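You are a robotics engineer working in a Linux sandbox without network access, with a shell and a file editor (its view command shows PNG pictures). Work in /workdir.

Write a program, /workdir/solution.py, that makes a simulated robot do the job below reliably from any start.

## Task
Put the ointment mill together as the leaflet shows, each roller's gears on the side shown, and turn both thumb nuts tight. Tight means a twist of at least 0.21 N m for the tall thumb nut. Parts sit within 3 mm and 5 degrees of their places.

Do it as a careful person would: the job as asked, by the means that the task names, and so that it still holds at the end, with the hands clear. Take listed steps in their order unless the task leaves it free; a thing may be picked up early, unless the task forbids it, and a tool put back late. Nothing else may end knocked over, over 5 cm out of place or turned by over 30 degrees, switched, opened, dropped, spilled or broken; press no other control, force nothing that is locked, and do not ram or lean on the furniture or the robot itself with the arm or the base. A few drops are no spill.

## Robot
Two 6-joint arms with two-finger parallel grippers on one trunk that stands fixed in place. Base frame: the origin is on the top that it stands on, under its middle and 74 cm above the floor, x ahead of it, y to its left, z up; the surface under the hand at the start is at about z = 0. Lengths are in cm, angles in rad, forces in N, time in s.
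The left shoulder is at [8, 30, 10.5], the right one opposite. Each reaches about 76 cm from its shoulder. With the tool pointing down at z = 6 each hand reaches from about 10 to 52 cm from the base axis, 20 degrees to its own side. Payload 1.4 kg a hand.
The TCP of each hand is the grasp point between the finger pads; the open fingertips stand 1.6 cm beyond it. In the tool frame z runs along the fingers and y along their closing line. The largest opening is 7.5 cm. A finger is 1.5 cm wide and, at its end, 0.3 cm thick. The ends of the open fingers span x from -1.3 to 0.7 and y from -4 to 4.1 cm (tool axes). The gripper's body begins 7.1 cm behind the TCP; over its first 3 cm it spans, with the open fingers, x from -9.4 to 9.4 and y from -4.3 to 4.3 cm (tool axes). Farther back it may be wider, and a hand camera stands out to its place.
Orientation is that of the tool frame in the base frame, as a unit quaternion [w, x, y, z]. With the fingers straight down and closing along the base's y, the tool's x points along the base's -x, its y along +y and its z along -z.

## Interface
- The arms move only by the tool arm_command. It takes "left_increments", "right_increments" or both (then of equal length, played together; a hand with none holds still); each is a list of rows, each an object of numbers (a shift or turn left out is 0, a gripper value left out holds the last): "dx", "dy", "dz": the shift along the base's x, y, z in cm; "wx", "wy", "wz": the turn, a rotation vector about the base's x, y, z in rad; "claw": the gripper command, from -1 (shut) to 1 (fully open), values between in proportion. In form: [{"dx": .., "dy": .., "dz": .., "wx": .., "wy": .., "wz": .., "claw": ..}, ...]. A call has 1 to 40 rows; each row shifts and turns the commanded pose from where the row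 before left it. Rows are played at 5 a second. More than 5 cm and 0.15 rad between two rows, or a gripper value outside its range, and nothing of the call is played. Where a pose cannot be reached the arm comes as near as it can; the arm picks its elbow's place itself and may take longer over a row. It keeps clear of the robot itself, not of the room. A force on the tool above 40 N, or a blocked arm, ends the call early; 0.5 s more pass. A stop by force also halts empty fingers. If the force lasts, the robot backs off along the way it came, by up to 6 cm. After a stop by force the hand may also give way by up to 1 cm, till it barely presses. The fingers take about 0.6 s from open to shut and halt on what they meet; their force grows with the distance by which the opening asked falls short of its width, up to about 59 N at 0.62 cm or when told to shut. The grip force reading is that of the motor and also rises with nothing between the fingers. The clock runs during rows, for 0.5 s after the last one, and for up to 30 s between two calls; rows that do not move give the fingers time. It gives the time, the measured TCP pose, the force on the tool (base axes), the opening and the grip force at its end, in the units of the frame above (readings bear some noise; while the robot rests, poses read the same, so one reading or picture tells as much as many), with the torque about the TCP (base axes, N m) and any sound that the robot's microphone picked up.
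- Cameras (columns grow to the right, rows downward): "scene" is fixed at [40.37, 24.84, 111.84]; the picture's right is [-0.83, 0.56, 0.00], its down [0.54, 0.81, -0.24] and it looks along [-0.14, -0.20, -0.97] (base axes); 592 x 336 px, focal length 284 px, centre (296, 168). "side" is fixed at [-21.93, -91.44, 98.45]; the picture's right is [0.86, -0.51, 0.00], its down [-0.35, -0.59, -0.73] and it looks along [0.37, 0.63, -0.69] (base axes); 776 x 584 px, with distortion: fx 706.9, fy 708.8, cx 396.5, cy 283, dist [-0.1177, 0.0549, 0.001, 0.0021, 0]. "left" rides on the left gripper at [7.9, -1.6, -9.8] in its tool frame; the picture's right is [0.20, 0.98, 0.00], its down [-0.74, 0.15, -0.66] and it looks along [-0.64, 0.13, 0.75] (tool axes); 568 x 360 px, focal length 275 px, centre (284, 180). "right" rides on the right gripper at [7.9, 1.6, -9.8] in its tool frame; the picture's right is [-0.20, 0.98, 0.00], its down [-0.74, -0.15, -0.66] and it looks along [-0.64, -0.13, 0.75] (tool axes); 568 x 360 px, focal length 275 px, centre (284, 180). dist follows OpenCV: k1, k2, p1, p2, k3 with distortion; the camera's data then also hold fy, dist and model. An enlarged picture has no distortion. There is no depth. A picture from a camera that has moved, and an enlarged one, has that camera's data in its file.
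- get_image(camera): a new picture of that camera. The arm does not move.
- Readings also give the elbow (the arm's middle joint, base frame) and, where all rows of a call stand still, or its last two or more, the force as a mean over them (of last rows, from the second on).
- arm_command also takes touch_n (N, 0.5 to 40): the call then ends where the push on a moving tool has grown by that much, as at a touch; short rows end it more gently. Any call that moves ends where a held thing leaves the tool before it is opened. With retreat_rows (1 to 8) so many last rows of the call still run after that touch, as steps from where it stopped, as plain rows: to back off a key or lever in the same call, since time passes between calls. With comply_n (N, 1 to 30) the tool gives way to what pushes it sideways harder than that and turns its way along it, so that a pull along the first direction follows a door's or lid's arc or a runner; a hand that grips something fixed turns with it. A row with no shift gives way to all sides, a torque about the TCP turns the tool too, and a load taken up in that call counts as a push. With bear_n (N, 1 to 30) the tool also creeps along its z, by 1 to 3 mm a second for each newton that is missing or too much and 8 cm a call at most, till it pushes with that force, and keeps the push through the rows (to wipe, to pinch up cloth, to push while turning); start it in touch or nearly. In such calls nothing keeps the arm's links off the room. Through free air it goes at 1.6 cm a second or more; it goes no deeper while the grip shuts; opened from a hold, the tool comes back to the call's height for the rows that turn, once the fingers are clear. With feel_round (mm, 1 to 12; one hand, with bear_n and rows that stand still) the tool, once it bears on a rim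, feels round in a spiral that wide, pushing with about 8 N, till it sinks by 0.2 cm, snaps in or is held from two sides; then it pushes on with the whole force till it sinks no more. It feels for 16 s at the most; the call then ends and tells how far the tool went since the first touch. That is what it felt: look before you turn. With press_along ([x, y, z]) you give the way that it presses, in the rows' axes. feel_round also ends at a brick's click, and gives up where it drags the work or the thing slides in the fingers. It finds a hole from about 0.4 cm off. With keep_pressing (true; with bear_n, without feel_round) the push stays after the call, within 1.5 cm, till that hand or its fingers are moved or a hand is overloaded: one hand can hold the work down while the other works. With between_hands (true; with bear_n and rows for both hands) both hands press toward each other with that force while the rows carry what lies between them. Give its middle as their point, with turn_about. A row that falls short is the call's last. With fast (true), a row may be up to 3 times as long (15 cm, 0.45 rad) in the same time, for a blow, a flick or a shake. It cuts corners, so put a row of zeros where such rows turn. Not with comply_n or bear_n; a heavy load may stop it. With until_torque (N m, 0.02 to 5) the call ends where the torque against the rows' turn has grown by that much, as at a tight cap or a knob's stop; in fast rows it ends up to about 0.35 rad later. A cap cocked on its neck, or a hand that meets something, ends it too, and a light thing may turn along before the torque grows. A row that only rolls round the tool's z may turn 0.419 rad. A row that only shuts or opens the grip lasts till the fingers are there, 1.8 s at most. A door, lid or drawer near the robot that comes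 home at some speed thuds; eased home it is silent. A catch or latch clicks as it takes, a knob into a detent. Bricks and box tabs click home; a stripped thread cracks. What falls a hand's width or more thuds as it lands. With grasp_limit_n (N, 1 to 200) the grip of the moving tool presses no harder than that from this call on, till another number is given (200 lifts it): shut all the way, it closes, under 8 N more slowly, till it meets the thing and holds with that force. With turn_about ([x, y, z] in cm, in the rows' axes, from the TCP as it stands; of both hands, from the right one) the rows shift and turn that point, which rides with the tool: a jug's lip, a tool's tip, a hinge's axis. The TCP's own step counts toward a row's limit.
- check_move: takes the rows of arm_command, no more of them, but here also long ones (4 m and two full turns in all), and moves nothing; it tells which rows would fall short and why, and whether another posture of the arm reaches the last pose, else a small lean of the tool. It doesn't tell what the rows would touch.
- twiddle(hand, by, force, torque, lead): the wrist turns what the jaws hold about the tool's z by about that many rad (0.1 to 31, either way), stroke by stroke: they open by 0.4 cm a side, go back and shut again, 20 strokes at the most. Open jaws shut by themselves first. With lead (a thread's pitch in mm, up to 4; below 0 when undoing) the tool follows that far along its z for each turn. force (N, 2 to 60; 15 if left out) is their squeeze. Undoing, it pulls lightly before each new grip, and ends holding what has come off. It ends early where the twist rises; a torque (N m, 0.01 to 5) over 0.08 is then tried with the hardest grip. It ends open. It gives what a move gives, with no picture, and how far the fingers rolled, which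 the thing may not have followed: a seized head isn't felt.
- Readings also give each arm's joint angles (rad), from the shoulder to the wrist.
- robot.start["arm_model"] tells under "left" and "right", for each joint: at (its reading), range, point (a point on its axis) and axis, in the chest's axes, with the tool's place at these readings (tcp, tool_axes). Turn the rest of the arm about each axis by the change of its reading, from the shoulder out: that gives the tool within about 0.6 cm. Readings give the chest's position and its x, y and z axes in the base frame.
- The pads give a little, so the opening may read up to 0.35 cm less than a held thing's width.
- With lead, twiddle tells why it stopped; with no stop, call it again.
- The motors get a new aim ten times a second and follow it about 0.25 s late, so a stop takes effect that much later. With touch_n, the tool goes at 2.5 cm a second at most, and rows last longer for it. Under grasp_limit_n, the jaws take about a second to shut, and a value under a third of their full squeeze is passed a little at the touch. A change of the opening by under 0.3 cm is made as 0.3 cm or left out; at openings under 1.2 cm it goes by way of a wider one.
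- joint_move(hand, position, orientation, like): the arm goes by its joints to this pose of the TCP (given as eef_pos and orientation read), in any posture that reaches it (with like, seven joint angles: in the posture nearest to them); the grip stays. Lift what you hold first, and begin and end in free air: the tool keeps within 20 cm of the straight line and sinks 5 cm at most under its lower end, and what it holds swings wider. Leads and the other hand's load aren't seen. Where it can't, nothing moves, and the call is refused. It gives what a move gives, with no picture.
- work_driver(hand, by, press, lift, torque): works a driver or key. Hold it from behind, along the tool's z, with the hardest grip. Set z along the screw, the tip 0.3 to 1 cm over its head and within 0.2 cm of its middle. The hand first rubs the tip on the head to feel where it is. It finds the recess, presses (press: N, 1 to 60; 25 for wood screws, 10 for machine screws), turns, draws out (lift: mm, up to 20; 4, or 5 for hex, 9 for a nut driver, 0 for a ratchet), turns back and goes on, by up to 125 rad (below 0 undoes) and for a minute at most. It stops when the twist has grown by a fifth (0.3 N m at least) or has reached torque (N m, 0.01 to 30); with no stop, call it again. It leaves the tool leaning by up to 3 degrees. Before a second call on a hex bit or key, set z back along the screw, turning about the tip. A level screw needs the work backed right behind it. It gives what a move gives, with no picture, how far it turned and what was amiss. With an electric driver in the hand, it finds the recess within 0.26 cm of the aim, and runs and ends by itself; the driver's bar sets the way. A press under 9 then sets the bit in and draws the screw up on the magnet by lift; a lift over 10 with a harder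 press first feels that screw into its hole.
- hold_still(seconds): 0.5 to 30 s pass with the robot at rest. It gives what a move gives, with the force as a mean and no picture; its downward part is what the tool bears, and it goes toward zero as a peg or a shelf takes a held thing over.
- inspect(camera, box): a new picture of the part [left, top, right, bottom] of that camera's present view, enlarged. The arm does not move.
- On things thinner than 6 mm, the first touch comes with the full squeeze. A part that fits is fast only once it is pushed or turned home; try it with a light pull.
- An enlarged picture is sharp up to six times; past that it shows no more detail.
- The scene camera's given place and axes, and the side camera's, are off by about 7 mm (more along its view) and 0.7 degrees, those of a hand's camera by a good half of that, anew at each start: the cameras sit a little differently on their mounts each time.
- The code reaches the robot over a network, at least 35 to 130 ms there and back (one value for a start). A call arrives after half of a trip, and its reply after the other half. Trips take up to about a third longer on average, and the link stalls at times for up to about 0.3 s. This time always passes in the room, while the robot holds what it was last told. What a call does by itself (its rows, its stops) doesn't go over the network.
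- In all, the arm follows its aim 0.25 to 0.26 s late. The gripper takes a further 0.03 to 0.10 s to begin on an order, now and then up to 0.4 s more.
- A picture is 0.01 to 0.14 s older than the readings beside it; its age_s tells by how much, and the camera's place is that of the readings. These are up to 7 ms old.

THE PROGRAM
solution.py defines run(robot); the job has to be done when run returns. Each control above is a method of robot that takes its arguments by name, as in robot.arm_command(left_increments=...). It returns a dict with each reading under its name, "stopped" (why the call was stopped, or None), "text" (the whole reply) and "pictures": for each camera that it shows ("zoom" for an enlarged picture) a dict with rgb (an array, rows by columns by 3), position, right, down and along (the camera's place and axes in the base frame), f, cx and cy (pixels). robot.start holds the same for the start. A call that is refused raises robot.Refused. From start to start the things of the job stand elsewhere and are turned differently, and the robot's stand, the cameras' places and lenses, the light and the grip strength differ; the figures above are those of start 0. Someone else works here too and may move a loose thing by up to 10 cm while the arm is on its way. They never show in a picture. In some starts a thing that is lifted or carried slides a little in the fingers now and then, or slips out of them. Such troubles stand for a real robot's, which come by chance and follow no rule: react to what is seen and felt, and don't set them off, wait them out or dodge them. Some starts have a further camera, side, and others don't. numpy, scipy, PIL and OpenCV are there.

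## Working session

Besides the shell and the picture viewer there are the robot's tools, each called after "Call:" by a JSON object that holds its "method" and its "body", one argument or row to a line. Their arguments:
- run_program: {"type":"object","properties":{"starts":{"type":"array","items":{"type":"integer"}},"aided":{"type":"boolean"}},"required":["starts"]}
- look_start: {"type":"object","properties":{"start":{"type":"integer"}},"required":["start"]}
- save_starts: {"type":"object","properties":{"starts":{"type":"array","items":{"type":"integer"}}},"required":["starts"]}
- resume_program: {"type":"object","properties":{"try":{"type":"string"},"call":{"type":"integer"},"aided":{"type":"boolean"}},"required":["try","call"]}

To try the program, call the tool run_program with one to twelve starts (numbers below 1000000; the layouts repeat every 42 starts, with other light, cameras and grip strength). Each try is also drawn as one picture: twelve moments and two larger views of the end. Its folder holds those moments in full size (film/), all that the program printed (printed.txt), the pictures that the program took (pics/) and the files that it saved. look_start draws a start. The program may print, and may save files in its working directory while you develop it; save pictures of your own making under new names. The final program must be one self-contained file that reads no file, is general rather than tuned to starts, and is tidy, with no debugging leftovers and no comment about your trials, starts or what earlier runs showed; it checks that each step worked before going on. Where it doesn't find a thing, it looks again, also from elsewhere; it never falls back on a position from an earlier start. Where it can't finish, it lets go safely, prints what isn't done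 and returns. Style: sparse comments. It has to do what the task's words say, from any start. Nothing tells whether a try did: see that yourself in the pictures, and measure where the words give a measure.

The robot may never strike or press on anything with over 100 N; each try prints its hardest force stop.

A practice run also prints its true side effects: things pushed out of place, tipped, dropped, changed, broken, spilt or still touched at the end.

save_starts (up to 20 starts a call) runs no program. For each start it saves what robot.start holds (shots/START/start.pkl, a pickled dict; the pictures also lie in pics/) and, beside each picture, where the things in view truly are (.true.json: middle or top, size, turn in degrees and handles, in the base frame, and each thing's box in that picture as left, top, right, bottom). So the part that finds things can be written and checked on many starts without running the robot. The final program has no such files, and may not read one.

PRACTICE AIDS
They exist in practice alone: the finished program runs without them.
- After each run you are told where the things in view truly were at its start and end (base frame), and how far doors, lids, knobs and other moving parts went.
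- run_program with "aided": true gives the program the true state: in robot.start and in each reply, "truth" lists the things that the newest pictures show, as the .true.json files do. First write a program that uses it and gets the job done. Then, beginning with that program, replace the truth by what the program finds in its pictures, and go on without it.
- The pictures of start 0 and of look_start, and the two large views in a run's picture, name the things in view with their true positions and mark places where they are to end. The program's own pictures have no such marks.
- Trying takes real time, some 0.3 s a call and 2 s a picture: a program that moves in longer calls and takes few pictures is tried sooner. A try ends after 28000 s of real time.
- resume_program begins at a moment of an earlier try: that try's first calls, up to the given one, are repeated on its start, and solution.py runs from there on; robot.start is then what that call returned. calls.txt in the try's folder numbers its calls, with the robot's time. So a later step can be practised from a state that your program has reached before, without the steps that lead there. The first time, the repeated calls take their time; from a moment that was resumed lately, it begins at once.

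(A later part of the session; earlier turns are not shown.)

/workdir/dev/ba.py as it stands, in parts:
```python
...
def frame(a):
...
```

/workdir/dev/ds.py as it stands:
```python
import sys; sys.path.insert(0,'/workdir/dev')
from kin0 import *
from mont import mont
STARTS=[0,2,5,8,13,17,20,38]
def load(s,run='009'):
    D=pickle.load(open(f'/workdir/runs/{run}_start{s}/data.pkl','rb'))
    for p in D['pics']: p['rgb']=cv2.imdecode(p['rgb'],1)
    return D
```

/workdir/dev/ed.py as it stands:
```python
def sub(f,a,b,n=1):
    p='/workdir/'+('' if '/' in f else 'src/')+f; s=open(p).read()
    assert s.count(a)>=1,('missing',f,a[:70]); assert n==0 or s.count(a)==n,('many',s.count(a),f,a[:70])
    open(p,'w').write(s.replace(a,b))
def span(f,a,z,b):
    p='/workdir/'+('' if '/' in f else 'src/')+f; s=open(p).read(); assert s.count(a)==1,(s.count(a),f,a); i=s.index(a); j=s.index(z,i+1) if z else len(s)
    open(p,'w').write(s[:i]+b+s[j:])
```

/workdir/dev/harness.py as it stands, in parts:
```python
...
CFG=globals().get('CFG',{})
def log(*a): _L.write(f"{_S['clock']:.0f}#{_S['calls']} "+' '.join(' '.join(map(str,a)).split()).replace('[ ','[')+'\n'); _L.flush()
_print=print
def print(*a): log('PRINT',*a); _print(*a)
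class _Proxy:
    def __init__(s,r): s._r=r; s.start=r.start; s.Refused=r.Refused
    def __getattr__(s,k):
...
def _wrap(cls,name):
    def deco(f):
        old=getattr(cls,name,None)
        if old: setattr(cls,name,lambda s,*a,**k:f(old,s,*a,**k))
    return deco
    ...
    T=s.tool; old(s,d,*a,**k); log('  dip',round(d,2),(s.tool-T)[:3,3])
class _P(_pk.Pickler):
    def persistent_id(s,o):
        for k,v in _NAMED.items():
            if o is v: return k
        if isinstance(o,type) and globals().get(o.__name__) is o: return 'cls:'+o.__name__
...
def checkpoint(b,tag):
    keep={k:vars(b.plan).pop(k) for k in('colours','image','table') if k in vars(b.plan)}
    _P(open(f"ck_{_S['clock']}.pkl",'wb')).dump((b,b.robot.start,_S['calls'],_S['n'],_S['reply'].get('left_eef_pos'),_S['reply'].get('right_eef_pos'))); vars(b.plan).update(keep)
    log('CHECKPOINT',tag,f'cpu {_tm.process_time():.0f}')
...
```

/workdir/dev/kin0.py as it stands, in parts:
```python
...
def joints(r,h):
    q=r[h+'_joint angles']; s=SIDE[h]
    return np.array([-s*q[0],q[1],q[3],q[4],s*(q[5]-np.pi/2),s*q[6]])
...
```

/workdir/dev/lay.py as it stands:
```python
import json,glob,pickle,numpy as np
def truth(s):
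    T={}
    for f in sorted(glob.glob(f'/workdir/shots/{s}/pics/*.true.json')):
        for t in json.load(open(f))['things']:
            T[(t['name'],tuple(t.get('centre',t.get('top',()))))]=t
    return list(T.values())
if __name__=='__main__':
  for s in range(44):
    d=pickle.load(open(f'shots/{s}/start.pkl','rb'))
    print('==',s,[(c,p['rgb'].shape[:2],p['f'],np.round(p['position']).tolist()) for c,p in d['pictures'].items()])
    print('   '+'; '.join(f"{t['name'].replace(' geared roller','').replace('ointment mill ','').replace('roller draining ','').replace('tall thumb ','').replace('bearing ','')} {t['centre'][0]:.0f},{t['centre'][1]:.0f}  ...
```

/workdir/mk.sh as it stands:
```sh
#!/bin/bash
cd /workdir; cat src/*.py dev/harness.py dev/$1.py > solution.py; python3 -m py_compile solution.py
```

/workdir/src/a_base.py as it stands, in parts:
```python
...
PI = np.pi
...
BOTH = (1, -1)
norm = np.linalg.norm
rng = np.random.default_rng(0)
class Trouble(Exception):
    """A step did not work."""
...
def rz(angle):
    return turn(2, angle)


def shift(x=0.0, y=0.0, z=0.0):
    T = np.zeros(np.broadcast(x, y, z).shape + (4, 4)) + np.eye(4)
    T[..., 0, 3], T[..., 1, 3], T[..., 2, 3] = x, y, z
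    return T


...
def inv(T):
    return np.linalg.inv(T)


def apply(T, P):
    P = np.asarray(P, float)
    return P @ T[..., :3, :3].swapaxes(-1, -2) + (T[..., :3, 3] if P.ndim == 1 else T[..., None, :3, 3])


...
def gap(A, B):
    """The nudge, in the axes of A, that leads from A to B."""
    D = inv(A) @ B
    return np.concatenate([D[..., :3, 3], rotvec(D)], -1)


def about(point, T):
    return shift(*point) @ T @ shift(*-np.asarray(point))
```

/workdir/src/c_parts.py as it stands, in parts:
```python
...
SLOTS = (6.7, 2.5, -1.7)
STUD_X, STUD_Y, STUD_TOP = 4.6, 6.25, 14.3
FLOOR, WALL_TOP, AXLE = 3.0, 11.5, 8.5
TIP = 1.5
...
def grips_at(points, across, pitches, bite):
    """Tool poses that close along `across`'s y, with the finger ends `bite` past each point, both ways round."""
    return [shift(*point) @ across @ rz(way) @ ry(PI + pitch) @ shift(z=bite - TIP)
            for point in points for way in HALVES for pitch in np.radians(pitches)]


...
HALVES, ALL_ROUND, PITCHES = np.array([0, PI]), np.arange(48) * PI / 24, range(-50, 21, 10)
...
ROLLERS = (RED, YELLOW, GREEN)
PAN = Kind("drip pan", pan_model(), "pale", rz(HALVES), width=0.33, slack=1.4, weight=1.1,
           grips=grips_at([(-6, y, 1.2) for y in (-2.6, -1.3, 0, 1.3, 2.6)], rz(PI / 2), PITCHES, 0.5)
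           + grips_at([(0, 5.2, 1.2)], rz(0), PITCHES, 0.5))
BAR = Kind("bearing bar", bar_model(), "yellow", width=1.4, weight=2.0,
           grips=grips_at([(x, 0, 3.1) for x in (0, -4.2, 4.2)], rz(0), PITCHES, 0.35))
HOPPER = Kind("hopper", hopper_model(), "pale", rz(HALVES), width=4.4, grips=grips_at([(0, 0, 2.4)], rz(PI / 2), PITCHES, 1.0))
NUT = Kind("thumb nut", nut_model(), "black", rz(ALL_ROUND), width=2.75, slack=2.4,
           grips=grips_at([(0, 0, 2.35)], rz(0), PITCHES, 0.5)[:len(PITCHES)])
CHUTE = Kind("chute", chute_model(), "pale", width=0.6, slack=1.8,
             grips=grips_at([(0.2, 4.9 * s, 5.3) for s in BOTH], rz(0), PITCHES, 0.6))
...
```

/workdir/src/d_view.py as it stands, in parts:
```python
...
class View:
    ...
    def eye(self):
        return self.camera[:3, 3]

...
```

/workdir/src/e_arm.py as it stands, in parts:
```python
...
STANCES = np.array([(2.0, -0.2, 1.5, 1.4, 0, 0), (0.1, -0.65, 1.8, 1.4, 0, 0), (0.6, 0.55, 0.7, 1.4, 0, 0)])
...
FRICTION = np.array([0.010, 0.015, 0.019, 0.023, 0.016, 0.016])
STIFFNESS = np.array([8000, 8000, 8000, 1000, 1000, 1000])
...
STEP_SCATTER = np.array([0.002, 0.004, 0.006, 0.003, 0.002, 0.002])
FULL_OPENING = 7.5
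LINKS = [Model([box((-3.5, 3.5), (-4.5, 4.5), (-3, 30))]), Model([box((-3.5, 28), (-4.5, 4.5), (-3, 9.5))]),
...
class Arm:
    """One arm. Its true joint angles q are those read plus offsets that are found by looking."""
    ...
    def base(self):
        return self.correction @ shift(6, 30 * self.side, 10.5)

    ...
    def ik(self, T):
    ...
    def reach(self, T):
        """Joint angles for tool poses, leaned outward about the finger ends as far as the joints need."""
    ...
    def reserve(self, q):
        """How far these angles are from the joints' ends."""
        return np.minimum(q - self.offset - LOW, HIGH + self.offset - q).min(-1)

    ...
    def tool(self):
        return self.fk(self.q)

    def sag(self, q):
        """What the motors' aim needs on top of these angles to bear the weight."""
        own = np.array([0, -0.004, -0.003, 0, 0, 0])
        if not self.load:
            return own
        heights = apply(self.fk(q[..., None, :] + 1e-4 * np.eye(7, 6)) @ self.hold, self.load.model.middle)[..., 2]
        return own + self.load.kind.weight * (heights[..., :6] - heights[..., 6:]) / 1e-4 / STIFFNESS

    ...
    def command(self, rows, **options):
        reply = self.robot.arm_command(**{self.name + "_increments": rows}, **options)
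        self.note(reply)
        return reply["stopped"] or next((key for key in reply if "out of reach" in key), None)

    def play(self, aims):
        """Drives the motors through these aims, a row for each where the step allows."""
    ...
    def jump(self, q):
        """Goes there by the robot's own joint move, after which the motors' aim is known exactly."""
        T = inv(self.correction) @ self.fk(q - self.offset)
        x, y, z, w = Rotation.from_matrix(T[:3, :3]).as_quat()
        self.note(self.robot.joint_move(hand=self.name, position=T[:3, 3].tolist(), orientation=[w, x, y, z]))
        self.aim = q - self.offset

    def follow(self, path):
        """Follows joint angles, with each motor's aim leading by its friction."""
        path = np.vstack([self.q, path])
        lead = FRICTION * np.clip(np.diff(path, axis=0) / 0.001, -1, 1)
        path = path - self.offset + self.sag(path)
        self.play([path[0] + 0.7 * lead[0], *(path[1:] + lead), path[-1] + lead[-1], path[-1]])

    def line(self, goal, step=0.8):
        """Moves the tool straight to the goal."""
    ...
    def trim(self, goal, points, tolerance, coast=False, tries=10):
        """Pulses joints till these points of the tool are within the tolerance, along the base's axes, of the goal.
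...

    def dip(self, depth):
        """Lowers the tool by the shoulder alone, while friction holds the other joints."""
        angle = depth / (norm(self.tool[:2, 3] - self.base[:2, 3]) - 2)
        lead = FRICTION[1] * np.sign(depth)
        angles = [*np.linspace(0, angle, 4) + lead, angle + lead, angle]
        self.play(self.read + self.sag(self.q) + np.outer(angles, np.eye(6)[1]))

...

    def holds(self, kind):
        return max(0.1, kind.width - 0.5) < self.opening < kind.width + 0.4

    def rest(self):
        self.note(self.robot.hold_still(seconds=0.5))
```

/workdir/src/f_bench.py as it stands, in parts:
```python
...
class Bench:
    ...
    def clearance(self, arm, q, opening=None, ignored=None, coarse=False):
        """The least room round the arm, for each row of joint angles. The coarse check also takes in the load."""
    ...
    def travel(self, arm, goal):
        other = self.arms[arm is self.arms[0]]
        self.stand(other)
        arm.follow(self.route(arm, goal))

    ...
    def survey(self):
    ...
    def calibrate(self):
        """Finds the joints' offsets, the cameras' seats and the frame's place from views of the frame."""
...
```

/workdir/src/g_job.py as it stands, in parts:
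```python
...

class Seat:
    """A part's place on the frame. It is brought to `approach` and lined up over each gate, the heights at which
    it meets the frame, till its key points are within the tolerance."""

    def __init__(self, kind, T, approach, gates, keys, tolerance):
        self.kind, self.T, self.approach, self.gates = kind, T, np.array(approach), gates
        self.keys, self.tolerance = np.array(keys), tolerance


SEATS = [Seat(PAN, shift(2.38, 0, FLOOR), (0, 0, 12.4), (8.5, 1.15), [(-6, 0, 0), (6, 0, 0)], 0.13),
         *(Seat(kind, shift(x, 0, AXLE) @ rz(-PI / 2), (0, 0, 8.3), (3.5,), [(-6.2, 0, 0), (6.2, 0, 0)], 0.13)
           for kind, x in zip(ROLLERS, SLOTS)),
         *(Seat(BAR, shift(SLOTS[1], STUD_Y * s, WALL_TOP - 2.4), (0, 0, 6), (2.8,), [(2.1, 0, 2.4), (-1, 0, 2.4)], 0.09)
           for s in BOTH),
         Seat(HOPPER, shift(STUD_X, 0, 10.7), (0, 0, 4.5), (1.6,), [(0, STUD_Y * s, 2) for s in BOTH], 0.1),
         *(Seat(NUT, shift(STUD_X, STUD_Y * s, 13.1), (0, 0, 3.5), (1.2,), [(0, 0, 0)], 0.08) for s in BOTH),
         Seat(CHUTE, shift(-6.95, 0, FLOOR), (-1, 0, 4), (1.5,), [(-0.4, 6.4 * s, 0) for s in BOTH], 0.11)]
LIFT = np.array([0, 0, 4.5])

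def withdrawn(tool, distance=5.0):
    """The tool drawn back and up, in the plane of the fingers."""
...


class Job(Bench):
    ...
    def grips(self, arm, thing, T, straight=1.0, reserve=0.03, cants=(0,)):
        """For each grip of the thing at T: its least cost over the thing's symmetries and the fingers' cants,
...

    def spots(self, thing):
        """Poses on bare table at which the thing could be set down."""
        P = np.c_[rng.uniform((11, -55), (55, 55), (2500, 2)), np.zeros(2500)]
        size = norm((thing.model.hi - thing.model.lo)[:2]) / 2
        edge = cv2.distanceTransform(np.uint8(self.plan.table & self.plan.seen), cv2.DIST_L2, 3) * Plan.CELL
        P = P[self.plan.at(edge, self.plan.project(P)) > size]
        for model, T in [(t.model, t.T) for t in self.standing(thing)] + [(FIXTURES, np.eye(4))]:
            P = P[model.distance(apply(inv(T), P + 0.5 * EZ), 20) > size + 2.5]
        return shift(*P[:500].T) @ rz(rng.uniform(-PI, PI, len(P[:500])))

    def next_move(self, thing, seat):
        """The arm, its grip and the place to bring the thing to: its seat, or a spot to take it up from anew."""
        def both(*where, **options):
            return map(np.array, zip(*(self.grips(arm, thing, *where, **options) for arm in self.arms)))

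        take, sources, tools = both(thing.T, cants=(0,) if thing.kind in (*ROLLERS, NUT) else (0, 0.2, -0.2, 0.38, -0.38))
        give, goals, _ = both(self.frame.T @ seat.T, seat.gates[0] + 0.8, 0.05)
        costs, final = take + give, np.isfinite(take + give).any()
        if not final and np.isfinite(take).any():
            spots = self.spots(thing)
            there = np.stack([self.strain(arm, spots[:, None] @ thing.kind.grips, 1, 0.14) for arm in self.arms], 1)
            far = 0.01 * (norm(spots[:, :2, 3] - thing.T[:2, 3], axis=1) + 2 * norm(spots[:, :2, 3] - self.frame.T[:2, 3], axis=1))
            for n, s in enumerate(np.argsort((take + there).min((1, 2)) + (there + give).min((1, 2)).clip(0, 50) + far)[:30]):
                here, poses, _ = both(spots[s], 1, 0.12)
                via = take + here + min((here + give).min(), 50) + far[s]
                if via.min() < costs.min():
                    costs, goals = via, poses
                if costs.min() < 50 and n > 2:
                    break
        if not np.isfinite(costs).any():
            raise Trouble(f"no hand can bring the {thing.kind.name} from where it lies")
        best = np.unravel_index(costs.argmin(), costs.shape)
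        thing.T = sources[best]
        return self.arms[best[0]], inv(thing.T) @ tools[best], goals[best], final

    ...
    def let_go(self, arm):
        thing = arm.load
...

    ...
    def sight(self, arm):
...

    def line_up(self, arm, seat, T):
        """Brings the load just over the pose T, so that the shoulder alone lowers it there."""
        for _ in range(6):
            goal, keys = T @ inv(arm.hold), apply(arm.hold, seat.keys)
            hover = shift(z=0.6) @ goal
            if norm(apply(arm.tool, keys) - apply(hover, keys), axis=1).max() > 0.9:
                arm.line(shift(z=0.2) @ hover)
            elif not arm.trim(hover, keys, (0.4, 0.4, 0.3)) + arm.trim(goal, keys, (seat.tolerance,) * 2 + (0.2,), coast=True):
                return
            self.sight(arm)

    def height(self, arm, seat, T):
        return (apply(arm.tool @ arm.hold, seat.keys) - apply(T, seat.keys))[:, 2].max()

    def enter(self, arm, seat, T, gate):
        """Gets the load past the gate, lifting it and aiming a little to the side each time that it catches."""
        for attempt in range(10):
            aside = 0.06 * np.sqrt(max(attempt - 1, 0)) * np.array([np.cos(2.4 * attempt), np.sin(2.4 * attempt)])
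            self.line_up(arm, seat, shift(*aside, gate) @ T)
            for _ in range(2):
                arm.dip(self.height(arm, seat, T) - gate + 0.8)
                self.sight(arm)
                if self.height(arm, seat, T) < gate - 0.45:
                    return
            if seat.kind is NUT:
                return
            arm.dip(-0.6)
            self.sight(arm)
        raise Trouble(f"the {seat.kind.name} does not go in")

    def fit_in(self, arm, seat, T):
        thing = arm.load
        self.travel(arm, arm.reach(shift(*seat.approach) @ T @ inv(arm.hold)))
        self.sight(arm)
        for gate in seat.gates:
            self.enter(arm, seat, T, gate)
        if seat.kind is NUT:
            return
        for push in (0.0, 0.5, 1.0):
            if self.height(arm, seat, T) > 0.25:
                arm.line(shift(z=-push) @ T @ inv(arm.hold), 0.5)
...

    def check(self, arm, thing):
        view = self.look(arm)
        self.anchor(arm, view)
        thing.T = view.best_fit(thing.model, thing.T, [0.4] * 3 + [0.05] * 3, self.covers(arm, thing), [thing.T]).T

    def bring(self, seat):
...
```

```bash
cd /workdir && W=150 ./lg 19 28 "CHECKPOINT 4" "fit v" | head -70
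```

```text
1197#936 CHECKPOINT 4 cpu 145
1197#936 grips left []
1197#936 grips right [5 6 7 9 10 11 12 13 14 15 21 22]
1197#936 grips left [0 1 2 3 16 17 18 19 20 32 33 34]
1197#936 grips right [0 1 2 3 16 17 18 19 31 32 33 34]
1197#936 MOVE bearing bar right grip [-4.6 0. 4.2] [0.34 -0. -0.94] from [19.8 -46.6 -0. ] to [32.6 2.1 9.1] True
1197#936 route time 1.0
1210#938 follow l 49 [-5.2 51.1 24.8] err [-0.07 -0.32 0.11] [8 -11 5 1 -1 -3] w 5.82
1215#940 follow r 15 [18.2 -51.7 9.4] err [-0.09 0.19 0.3 ] [0 -9 0 10 -1 3] w 7.5
1216#941 claw (np.float64(5.0),) 5.01 [0.02 0.01 0. ]
1219#944 follow r 3 [18.7 -51.5 7.4] err [0.09 -0.1 0.16] [2 -10 1 -5 0 -2] w 5.01
1223#947 follow r 4 [18.8 -51. 4.6] err [0.1 -0.11 0.16] [3 -10 1 -5 -1 -3] w 5.01
1225#950 trim {} [0.24 -0.28 0.82] -> [0.04 -0.01 0.03] 1
1227#951 claw (0,) 1.37 [0.09 -0.05 0.01]
1229#952 follow r 6 [18.8 -50.8 8.1] err [0.1 -0.05 -0.2 ] [1 12 -3 -1 4 0] w 1.37
1230#954 load [-11.34 -41.89 4.56] TRUE [-11. -42.3 6.1] yaw -16 tilt 3 mine-true [0.7 0.1 0.2] y75 F [1. -0. -4.]
1230#954 route time 1.2
1244#956 follow r 40 [27.8 1.8 18.7] err [-0.22 -0.16 -0.01] [2 -7 7 3 5 -2] w 1.37
1246#958 load [2.18 6.14 14.71] TRUE [2.2 6.2 16.5] yaw -90 tilt 3 mine-true [-0.1 -0. 0. ] y1 F [-1. -3. -5.]
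1248#959 follow r 3 [27.8 2.2 15.8] err [-0.18 0.21 -0.53] [1 10 1 -4 16 -3] w 1.37
1249#961 load [2.29 6.44 12.01] TRUE [2.3 6.5 13.8] yaw -90 tilt 2 mine-true [-0.1 0. 0. ] y1 F [1. 3. -2.]
1252#963 trim {} [-0.16 0.21 -0.5 ] -> [-0.23 0.17 -0.21] 2
1254#965 trim {'coast': True} [-0.23 0.17 0.39] -> [-0.05 -0.02 0.56] 2
1256#967 load [2.44 6.27 12.45] TRUE [2.4 6.3 14.3] yaw -91 tilt 0 mine-true [-0.1 0. -0. ] y-0 F [0. 2. -2.]
1256#967 trim {} [-0.06 0.04 -0.05] -> [-0.06 0.04 -0.05] 0
1257#968 trim {'coast': True} [-0.06 0.04 0.55] -> [-0.04 -0.06 0.55] 1
1258#970 load [2.46 6.23 12.49] TRUE [2.4 6.2 14.3] yaw -92 tilt 0 mine-true [-0.1 0.1 -0. ] y-0 F [1. 5. -1.]
1258#970 trim {} [-0.06 -0.02 -0. ] -> [-0.06 -0.02 -0. ] 0
1260#971 trim {'coast': True} [-0.06 -0.02 0.6 ] -> [-0.09 -0.05 0.6 ] 1
1261#973 load [2.46 6.19 12.52] TRUE [2.4 6.2 14.3] yaw -92 tilt 0 mine-true [-0.1 0. 0. ] y-1 F [-1. 0. -3.]
1261#973 trim {} [-0.06 -0.08 0.03] -> [-0.06 -0.08 0.03] 0
1261#973 trim {'coast': True} [-0.06 -0.08 0.63] -> [-0.06 -0.08 0.63] 0
1264#974 dip 1.44 [0.03 0.12 -0.98]
1265#976 load [2.48 6.24 11.54] TRUE [2.4 6.3 13.3] yaw -92 tilt 2 mine-true [-0.1 0. 0. ] y-1 F [-0. 1. -1.]
1267#977 dip 0.45 [-0.02 0.03 -0.07]
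1268#979 load [2.58 6.28 11.59] TRUE [2.4 6.3 13.2] yaw -92 tilt 2 mine-true [-0. 0.1 0.2] y-1 F [0. -1. -2.]
1271#980 dip -0.6 [0.03 -0.05 0.31]
1272#982 load [2.68 6.34 12.07] TRUE [2.4 6.2 13.5] yaw -92 tilt 1 mine-true [-0. 0.2 0.4] y-1 F [0. 5. -2.]
1276#985 trim {} [-0.05 0.02 -0.39] -> [0.12 -0.15 -0.05] 3
1281#989 trim {'coast': True} [0.12 -0.15 0.55] -> [-0.07 0.03 0.3 ] 4
1282#991 load [2.4 6.36 12.05] TRUE [2.4 6.2 13.7] yaw -88 tilt 6 mine-true [-0.1 0.1 0.1] y3 F [0. -0. -3.]
1284#992 trim {} [-0.02 -0. -0.47] -> [-0.12 0.01 -0.04] 1
1285#993 trim {'coast': True} [-0.12 0.01 0.56] -> [-0.09 -0.02 0.66] 1
1286#995 load [2.48 6.29 12.6 ] TRUE [2.4 6.1 14.2] yaw -88 tilt 4 mine-true [-0.1 0.2 0.2] y3 F [1. 1. -2.]
1289#997 trim {} [-0.03 -0.04 0.1 ] -> [0.1 -0.13 0.04] 2
1290#998 trim {'coast': True} [0.1 -0.13 0.64] -> [-0.11 -0.01 0.43] 1
1291#1000 load [2.29 6.39 12.34] TRUE [2.2 6.2 13.9] yaw -88 tilt 5 mine-true [-0. 0.2 0.2] y3 F [-1. 2. -1.]
1294#1002 trim {} [-0.18 0.04 -0.17] -> [-0.1 0.02 0.17] 2
1296#1003 trim {'coast': True} [-0.1 0.02 0.77] -> [0.01 -0.1 0.85] 1
1296#1005 load [2.67 6.14 12.77] TRUE [2.6 6. 14.3] yaw -89 tilt 3 mine-true [-0.1 0.1 0.3] y2 F [-0. 1. -2.]
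1300#1007 trim {} [0.11 -0.18 0.28] -> [-0.03 -0.04 0.04] 2
1300#1007 trim {'coast': True} [-0.03 -0.04 0.64] -> [-0.03 -0.04 0.64] 0
1301#1009 load [2.43 6.35 12.54] TRUE [2.3 6.2 14.1] yaw -88 tilt 4 mine-true [-0. 0.1 0.2] y2 F [0. 1. -3.]
1301#1009 trim {} [-0.1 0.02 0.04] -> [-0.1 0.02 0.04] 0
1302#1010 trim {'coast': True} [-0.1 0.02 0.64] -> [-0.04 -0.1 0.74] 1
1304#1012 load [2.55 6.2 12.61] TRUE [2.4 6. 14.2] yaw -89 tilt 4 mine-true [-0. 0.2 0.2] y2 F [1. 5. 0.]
1306#1013 dip 1.55 [0.1 0.18 -0.94]
1307#1015 load [2.57 6.31 11.62] TRUE [2.5 6.2 13.2] yaw -89 tilt 5 mine-true [-0.1 0.1 0.2] y2 F [0. -0. -2.]
1309#1016 dip 0.54 [0.06 -0.03 -0.01]
1310#1018 load [2.59 6.3 11.58] TRUE [2.5 6.2 13.2] yaw -89 tilt 5 mine-true [-0.1 0.1 0.2] y2 F [0. 2. -0.]
1313#1019 dip -0.6 [-0.01 -0.06 0.28]
1314#1021 load [2.6 6.3 11.89] TRUE [2.5 6.2 13.5] yaw -89 tilt 4 mine-true [-0.1 0.1 0.2] y2 F [0. 4. -1.]
1316#1022 trim {} [0.07 0.06 -0.6 ] -> [-0.06 0.06 -0.29] 1
1318#1024 trim {'coast': True} [-0.06 0.06 0.31] -> [-0.04 0.04 0.31] 2
1319#1026 load [2.51 6.22 12.2 ] TRUE [2.4 6.1 13.8] yaw -89 tilt 5 mine-true [-0. 0.1 0.2] y2 F [1. 3. -2.]
1321#1027 trim {} [-0.02 0.01 -0.3 ] -> [-0.03 -0.02 -0.09] 1
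1321#1027 trim {'coast': True} [-0.03 -0.02 0.51] -> [-0.03 -0.02 0.51] 0
1322#1029 load [2.53 6.19 12.41] TRUE [2.4 6.1 14. ] yaw -89 tilt 4 mine-true [-0. 0.1 0.2] y1 F [-0. 2. -1.]
1322#1029 trim {} [-0.03 -0.03 -0.08] -> [-0.03 -0.03 -0.08] 0
1322#1029 trim {'coast': True} [-0.03 -0.03 0.52] -> [-0.03 -0.03 0.52] 0
```

```bash
cd /workdir && cat > dev/w1.py <<'E'
exec(open('/workdir/dev/lib.py').read())
import sys
rows=[]
for f in sorted(glob.glob('/workdir/runs/%s/wr.pkl'%sys.argv[1])):
    for r in pickle.load(open(f,'rb')):
        if r['who']=='pulse':
            r['run']=f.split('/')[-2]; rows.append(r)
print(len(rows))
np.set_printoptions(precision=1)
for key in sorted({(r['run'],r['arm'],str(r['load'])) for r in rows}):
    R=[r for r in rows if (r['run'],r['arm'],str(r['load']))==key]
    if len(R)<15: continue
    out=[]
    for j in range(6):
        s=''
        for w in (1,-1):
            x=[(r['aims'][0][j]-r['after'][j]-r['sag'][j])*1e3*w for r in R if r['step'][j]*w>0 and (r['after'][j]-r['before'][j])*w>0.001]
            s+=f"{np.median(x):3.0f}~{np.std(x):.0f}" if len(x)>1 else '   - '
        out.append(s)
    print(key[0][9:],key[1][0],key[2][:5].ljust(5),str(len(R)).rjust(3),'|'.join(out))
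for j in range(6):
    e=np.array([(r['after'][j]-r['before'][j]-r['step'][j])*np.sign(r['step'][j]) for r in rows if r['step'][j]])*1e3
    z=np.array([(r['after'][j]-r['before'][j]) for r in rows if not r['step'][j]])*1e3
    print(j,len(e),'used err pct',np.percentile(e,[5,25,50,75,95]),'unused',np.percentile(z,[2,10,50,90,98]))
E
python3 dev/w1.py '019*'
```

```text
566
28 l None   18  17~8 10~2| 31~8   - |   -    - | 33~2 23~8| 22~3 21~3| 17~5 28~7
28 l drip  214  29~6  4~1| 24~1 39~6|   -    - | 64~8   - | 52~9 12~7| 14~2 62~23
28 l yello  84  15~3  8~2| 24~6 30~5|   -    - | 25~7 39~8| 32~4 31~7| 19~4 16~3
28 r beari  60  15~3  9~4|   -  20~6|   -  33~4| 32~8   - | 27~10 39~3| 14~5 24~4
3 r drip   58   9~2 18~2| 31~3 26~5|   -    - | 13~3 24~3| 23~2 15~3| 22~2 15~2
8 l None   16  12~3 10~1| 28~4   - |   -    - | 24~4 18~3| 22~2 29~5| 16~1 19~1
8 l drip   15  14~3   - | 28~0 14~4|   -    - | 22~4 20~2| 20~1 25~3|   -  21~3
8 r beari  42   9~3 13~1| 33~3 30~6|   -    - | 15~4 27~8| 18~2 26~2| 21~3 18~2
0 137 used err pct [-4.5 -2.1 -0.   2.3  5.5] unused [-4.6 -2.6 -0.4  1.3  2.2]
1 140 used err pct [-11.4  -6.5  -3.5   2.5  10.7] unused [-2.1 -1.3  0.1  1.5  2.5]
2 5 used err pct [-8.8 -5.6 -5.2  2.7  5.4] unused [-4.1 -2.3 -0.1  2.3  3.8]
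3 305 used err pct [-18.2 -12.3  -6.2   0.1  11.2] unused [-5.6 -3.1 -0.2  2.5  4.1]
4 416 used err pct [-14.8  -9.2  -3.    1.2   5.9] unused [-21.8 -14.6  -0.5   1.3   3.3]
5 426 used err pct [-39.5 -20.5  -2.3   1.2   4.8] unused [-3.  -1.7  0.   1.4  2.8]
```

```bash
cd /workdir && cat > dev/n1.py <<'E'
exec(open('/workdir/dev/lib.py').read())
class R: start=pickle.load(open('/workdir/shots/0/start.pkl','rb'))
a=Arm(R,'left',1)
ang=np.arange(-90,90)*PI/45
for x in (35,30):
  for y in (21.25,11.25,3.75,-1.25,-8.75,-21.25):
    s=''
    for p in (-50,-40,-30,-25,-20,-15,-10,-5,0,10,20):
        g=grips_at([(0,0,2.35)],rz(0),[p],.5)[0]
        best=[]
        for z in (14.6,13.3):
            q=a.ik(shift(x,y,z)@rz(ang)@g); ok=a.reserve(q)>0.04
            best.append(max([len(list(v)) for k,v in itertools.groupby(ok) if k],default=0)*4)
        s+=f" {p}:{best[0]}/{best[1]}"
    print(x,y,s)
E
python3 dev/n1.py
```

```text
35 21.25  -50:144/148 -40:148/152 -30:148/156 -25:148/156 -20:144/160 -15:136/156 -10:112/152 -5:0/120 0:0/0 10:12/28 20:24/32
35 11.25  -50:144/148 -40:148/152 -30:144/156 -25:140/152 -20:136/148 -15:120/144 -10:72/124 -5:0/0 0:0/0 10:8/20 20:24/28
35 3.75  -50:144/152 -40:144/152 -30:136/144 -25:128/140 -20:112/128 -15:80/112 -10:0/0 -5:0/0 0:0/0 10:0/8 20:16/24
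35 -1.25  -50:140/148 -40:136/144 -30:124/132 -25:112/124 -20:88/108 -15:0/60 -10:0/0 -5:0/0 0:0/0 10:0/0 20:12/16
35 -8.75  -50:132/136 -40:120/128 -30:92/104 -25:52/76 -20:0/0 -15:0/0 -10:0/0 -5:0/0 0:0/0 10:0/0 20:0/0
35 -21.25  -50:68/76 -40:0/0 -30:0/0 -25:0/0 -20:0/0 -15:0/0 -10:0/0 -5:0/0 0:0/0 10:0/0 20:0/0
30 21.25  -50:132/140 -40:140/148 -30:140/156 -25:140/156 -20:140/156 -15:140/156 -10:124/156 -5:20/148 0:0/0 10:8/28 20:24/36
30 11.25  -50:144/144 -40:144/152 -30:144/160 -25:144/160 -20:144/160 -15:136/160 -10:112/152 -5:0/120 0:0/0 10:12/28 20:28/32
30 3.75  -50:148/148 -40:148/152 -30:144/152 -25:140/148 -20:132/148 -15:116/140 -10:48/112 -5:0/0 0:0/0 10:8/20 20:20/28
30 -1.25  -50:144/148 -40:140/148 -30:136/144 -25:128/140 -20:116/132 -15:76/108 -10:0/0 -5:0/0 0:0/0 10:0/8 20:16/20
30 -8.75  -50:136/144 -40:128/136 -30:112/120 -25:88/104 -20:40/72 -15:0/0 -10:0/0 -5:0/0 0:0/0 10:0/0 20:4/8
30 -21.25  -50:88/96 -40:28/48 -30:0/0 -25:0/0 -20:0/0 -15:0/0 -10:0/0 -5:0/0 0:0/0 10:0/0 20:0/0
```

```bash
cd /workdir && cat > dev/p.py <<'E'
exec(open('/workdir/dev/ed.py').read())
span('e_arm.py','    def dip(self, depth):','    def holds','''    def shoulder_step(self, depth):
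        return np.eye(6)[1] * depth / (norm(self.tool[:2, 3] - self.base[:2, 3]) - 2)

    def dip(self, depth):
        """Lowers the tool by the shoulder alone, while friction holds the other joints."""
        step = self.shoulder_step(depth)
        lead = (FRICTION + 0.003) * np.sign(step)
        self.play(self.read + self.sag(self.q) + [*np.linspace(lead, step + lead, 4), step + lead, step])

    def jiggle(self, middle, depth, size):
        """Bears down by the shoulder while the base and the wrist swing about these angles, swelling and dying away."""
        middle = np.r_[middle[0], self.q[1:3], middle[3:]]
        rows, press = np.arange(36)[:, None], self.shoulder_step(depth)
        waves = np.sin(2 * PI * rows / (5.0, 3.3, 1, 5.6, 6.3, 4.4) + rng.uniform(0, 2 * PI, 6))
        swing = (FRICTION * (SWING > 0) + size * SWING * np.sin(PI * rows / 35)) * waves
        down = FRICTION * np.sign(press) + press
        self.play(middle - self.offset + self.sag(middle) + [*(swing + down + 0.4 * press * (waves - 1)), down, down, press])

    def claw(self, opening, force=200):
        self.command([{"claw": float(np.clip(2 * opening / FULL_OPENING - 1, -1, 1))}, {"dx": 0.0}], grasp_limit_n=force)

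''')
sub('e_arm.py','FULL_OPENING = 7.5','SWING = np.array([0.009, 0, 0, 0.028, 0.015, 0.03])\nFULL_OPENING = 7.5')
span('g_job.py','class Seat:','LIFT =','''class Seat:
    """A part's place on the frame. It is brought to `approach` and lined up by its key points over the gate: the
    height at which it meets the frame, and the one under which it has surely gone in."""

    def __init__(self, kind, T, approach, gate, keys, tolerance, slide=0.0):
        self.kind, self.T, self.approach, self.gate = kind, T, np.array(approach), gate
        self.keys, self.tolerance, self.slide = np.array(keys), np.array(tolerance), slide


SEATS = [Seat(PAN, shift(2.45, 0, FLOOR), (-0.8, 0, 12.4), (8.5, 8.0), [(-6, 0, 0), (6, 0, 0)], (0.25, 0.17), slide=0.8),
         *(Seat(kind, shift(x, 0, AXLE) @ rz(-PI / 2), (0, 0, 8.3), (3.5, 2.6), [(-6.2, 0, 0), (6.2, 0, 0)], (0.15, 0.15))
           for kind, x in zip(ROLLERS, SLOTS)),
         *(Seat(BAR, shift(SLOTS[1], STUD_Y * s, WALL_TOP - 2.4), (0, 0, 6), (2.8, 2.0), [(2.1, 0, 2.4), (-1, 0, 2.4)], (0.12, 0.12))
           for s in BOTH),
         Seat(HOPPER, shift(STUD_X, 0, 10.7), (0, 0, 4.5), (1.6, 1.1), [(0, STUD_Y * s, 2) for s in BOTH], (0.12, 0.12)),
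         *(Seat(NUT, shift(STUD_X, STUD_Y * s, 13.1), (0, 0, 3.5), (1.2, 0.9), [(0, 0, 0)], (0.09, 0.09)) for s in BOTH),
         Seat(CHUTE, shift(-6.95, 0, FLOOR), (-1, 0, 4), (1.5, 0.9), [(-0.4, 6.4 * s, 0) for s in BOTH], (0.13, 0.13))]
''')
sub('g_job.py','''        give, goals, _ = both(self.frame.T @ seat.T, seat.gates[0] + 0.8, 0.05)
''','''        give, goals, _ = both(self.frame.T @ seat.T, seat.gate[0] + 0.8, 0.05)
        if thing.kind is NUT:
            for i, j in np.ndindex(give.shape):
                turns = self.stroke(self.arms[i], thing, shift(z=seat.gate[0]) @ self.frame.T @ seat.T, NUT.grips[j])
                give[i, j] = 60 / len(turns) + 3 * NUT.grips[j, 2, 2] + 3 if len(turns) > 12 else np.inf
                goals[i, j] = shift(z=-seat.gate[0]) @ turns[len(turns) // 4] if len(turns) else np.eye(4)
''')
sub('g_job.py','''    def spots(self, thing):''','''    def stroke(self, arm, nut, T, grip):
        """The longest run of poses of the nut, turning clockwise, that the arm can follow with this grip."""
        poses = T @ rz(-ALL_ROUND)
        q = arm.ik(np.array([poses, shift(z=1) @ poses]) @ grip)
        fine = (arm.reserve(q).min(0) > 0.03) & (self.clearance(arm, q[1], NUT.width + NUT.slack, nut) > 0.2)
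        runs = [list(run) for good, run in itertools.groupby(np.tile(range(len(fine)), 2), fine.__getitem__) if good]
        return poses[max(runs, key=len, default=[])]

    def spots(self, thing):''')
span('g_job.py','    def line_up(self','    def check(self','''    def line_up(self, arm, seat, T):
        """Brings the load just over the pose T, so that the shoulder alone lowers it there."""
        for _ in range(4):
            goal, keys = T @ inv(arm.hold), apply(arm.hold, seat.keys)
            hover = shift(z=0.6) @ goal
            if norm(apply(arm.tool, keys) - apply(hover, keys), axis=1).max() > 0.9:
                arm.line(shift(z=0.3) @ hover)
            elif not arm.trim(hover, keys, (0.4, 0.4, 0.3)) + arm.trim(goal, keys, (*seat.tolerance, 0.2), coast=True):
                return
            self.sight(arm)

    def height(self, arm, seat, T):
        return (apply(arm.tool @ arm.hold, seat.keys) - apply(T, seat.keys))[:, 2].max()

    def enter(self, arm, seat, T):
        """Gets the load through the gate. Where it catches it is jiggled, and then tried anew a little to the side."""
        top, through = seat.gate
        for attempt in range(8):
            aside = 0.9 * np.sqrt(attempt) * seat.tolerance * (np.cos(2.4 * attempt), np.sin(2.4 * attempt))
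            self.line_up(arm, seat, shift(*aside, top) @ T)
            lined_up = arm.q
            arm.dip(self.height(arm, seat, T) - top + 0.6)
            self.sight(arm)
            for size in (0.7, 1.2, 1.2, 1.2):
                before = arm.tool[2, 3]
                if self.height(arm, seat, T) < through:
                    return
                arm.jiggle(lined_up, 0.6, size)
                self.sight(arm)
                if seat.kind is NUT:
                    return
                if size > 1 and arm.tool[2, 3] > before - 0.12 and self.height(arm, seat, T) >= through:
                    break
            arm.dip(self.height(arm, seat, T) - top - 0.7)
            self.sight(arm)
        raise Trouble(f"the {seat.kind.name} does not go in")

    def fit_in(self, arm, seat, T):
        thing, short = arm.load, shift(-seat.slide) @ T
        self.travel(arm, arm.reach(shift(*seat.approach) @ T @ inv(arm.hold)))
        self.sight(arm)
        self.enter(arm, seat, short)
        if seat.kind is NUT:
            return self.screw(arm, seat, T)
        arm.line(short @ inv(arm.hold), 0.5)
        self.sight(arm)
        for _ in range(4):
            if self.height(arm, seat, T) > 0.2:
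                arm.jiggle(arm.q, min(self.height(arm, seat, T) + 0.4, 1.2), 0.7)
                self.sight(arm)
        if seat.slide:
            arm.line(shift(0.7, 0, 0.1) @ T @ inv(arm.hold), 0.3)
            self.sight(arm)
        self.let_go(arm)
        self.check(arm, thing)
        thing.T, thing.fitted = T, True

    def screw(self, arm, seat, T):
        nut, grip = arm.load, min(NUT.grips, key=lambda option: abs(option[2, 2] - arm.hold[2, 2]))
        nut.T = shift(z=self.height(arm, seat, T)) @ T
        turns = self.stroke(arm, nut, nut.T, grip)
        here = np.argmin(norm(gap(arm.tool, turns @ grip)[:, 3:], axis=1))
        axis = apply(arm.tool @ arm.hold, (0, 0, 0))
        path = arm.reach(shift(z=-0.2) @ about(axis, rz(-ALL_ROUND[1:len(turns) - here])) @ arm.tool)
        arm.load = None
        for n in range(CFG.get('strokes', 14)):
            arm.follow(path)
            twist = STIFFNESS * (path[-1] - arm.q) @ (path[-1] - path[-2]) / ALL_ROUND[1] / 100
            log('STROKE', n, len(path), 'twist', round(twist, 2), 'M', arm.moment, 'F', arm.force, 'w', arm.opening, _S['reply'][arm.name + '_gripper_force'])
            arm.claw(NUT.width + NUT.slack)
            turns = self.stroke(arm, nut, nut.T, grip)
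            arm.follow(arm.reach(np.array([*shift(z=1) @ turns[::-1], shift(z=0.2) @ turns[0]]) @ grip))
            self.check(arm, nut)
            nut.T = shift(z=np.clip(nut.T[2, 3] - T[2, 3], 0, 1.2)) @ T
            turns[:, 2, 3] = nut.T[2, 3]
            arm.trim(turns[0] @ grip, [(0, 0, TIP)], (0.2, 0.2, 0.15))
            arm.claw(0, 12)
            path = arm.reach(about(nut.T[:3, 3], rz(-ALL_ROUND[1:len(turns)])) @ arm.tool)
        arm.claw(NUT.width + NUT.slack)
        arm.line(withdrawn(arm.tool))
        nut.fitted = True

''')
sub('dev/harness.py','''class _P(_pk''','''@_wrap(Arm,'jiggle')
def _f(old,s,m,*a,**k):
    T=s.tool; old(s,m,*a,**k); log('  jiggle',np.round(a,2),(s.tool-T)[:3,3],np.round((s.q-m)*1e3).astype(int))
class _P(_pk''')
E
python3 dev/p.py; cat > dev/x3.py <<'E'
def main(robot,b):
    if b is None:
        b=Job(robot); b.done=4
        for arm in b.arms: arm.jump(np.r_[arm.q[0],STANCES[0][1:]])
        b.survey(); b.calibrate()
    for seat in SEATS[b.done:]:
        b.arms[0].rest(); checkpoint(b,b.done)
        try: b.bring(seat)
        except Trouble as e:
            log('TROUBLE',e)
            if 'not where' not in str(e): raise
            b.survey(); b.bring(seat)
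        b.done+=1
    b.arms[0].rest(); checkpoint(b,b.done)
E
./mk.sh x3; grep identify runs/019_start0/log.txt | cut -c1-400; grep -A5 "CHECKPOINT 2" runs/019_start13/log.txt;  grep identify runs/019_start13/log.txt | cut -c1-400
```

```text
19#15 identify v1 3s missing ['green roller'] frame[-0.9 0.9]-0 leaflet[-0.9 0.9]-0 rack[-1.3 0.9]2 red g[-1.1 0.9]2 yellow[-1.4 0.9]2 drip pan[-1.4 0.3]-1 chute[-0.9 0.9]-0 hopper[-1. 0.8]0 bearing bar[-0.9 0.9]-0 bearing bar[-0.9 0.9]0 thumb nut[-0.9 0.9]25 thumb nut[-0.9 0.9]37 other thing@[69.4 -55.4]81 other thing@[70. -48.3]83
39#19 identify v2 2s missing ['green roller'] frame[-0.9 0.9]-0 leaflet[-0.9 0.9]-0 rack[-1.3 0.9]2 red g[-1.1 0.9]2 yellow[-1.4 0.9]2 drip pan[-1.4 0.3]-1 chute[-0.9 0.9]-0 hopper[-1. 0.8]0 bearing bar[-0.9 0.9]-0 bearing bar[-0.9 0.9]0 thumb nut[-0.9 0.9]25 thumb nut[-0.9 0.9]37 other thing@[69.4 -55.4]81 other thing@[70. -48.3]83
55#23 identify v3 2s missing ['green roller'] frame[-0.9 0.9]-0 leaflet[-0.9 0.9]-0 rack[-1.3 0.9]2 red g[-1.1 0.9]2 yellow[-1.4 0.9]2 drip pan[-1.4 0.3]-1 chute[-0.9 0.9]-0 hopper[-1. 0.8]0 bearing bar[-0.9 0.9]-0 bearing bar[-0.9 0.9]0 thumb nut[-0.9 0.9]25 thumb nut[-0.9 0.9]37 other thing@[69.4 -55.4]81 other thing@[70. -48.3]83
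341#184 CHECKPOINT 2 cpu 44
341#184 grips left [6 7 8 9 10 11 12 13]
341#184 grips right []
341#184 grips left [2 3]
341#184 grips right [9 10]
341#184 TROUBLE no hand can bring the yellow roller from where it lies
18#12 identify v1 4s missing ['rack', 'red roller', 'green roller'] frame[-0.8 0.2]0 leaflet[-1.5 -0.9]1 yellow[0.6 0.5]0 drip pan[-0.7 0.4]6 chute[-1. 0.1]0 hopper[-0.7 0.2]0 bearing bar[-0.6 0.3]-0 bearing bar[-0.8 0.4]-0 thumb nut[-25. -76.2]17 thumb nut[-1. -0.1]17 other thing@[-1.7 -28.7]0 other thing@[28.2 44.2]3 other thing@[30.2 21.3]90 other thing@[34.4 24. ]90 other thing@[34. 31.2]19 ot
39#22 identify v2 3s missing [] frame[-0.8 0.2]0 leaflet[-1.5 -0.9]1 rack[-0.9 0.1]-0 red g[-0.9 0.1]-0 yellow[-1. 0.1]-0 green[-0.9 0.1]-0 drip pan[-0.7 0.4]6 chute[-1. 0.1]0 hopper[-0.7 0.2]0 bearing bar[-0.6 0.3]-0 bearing bar[-0.8 0.4]-0 thumb nut[-25. -76.2]17 thumb nut[-1. -0.1]17 other thing@[-1.7 -28.7]0 other thing@[39.1 51.5]27 other thing@[65.7 -49.9]90 other thing@[63.6 70.2]30
```

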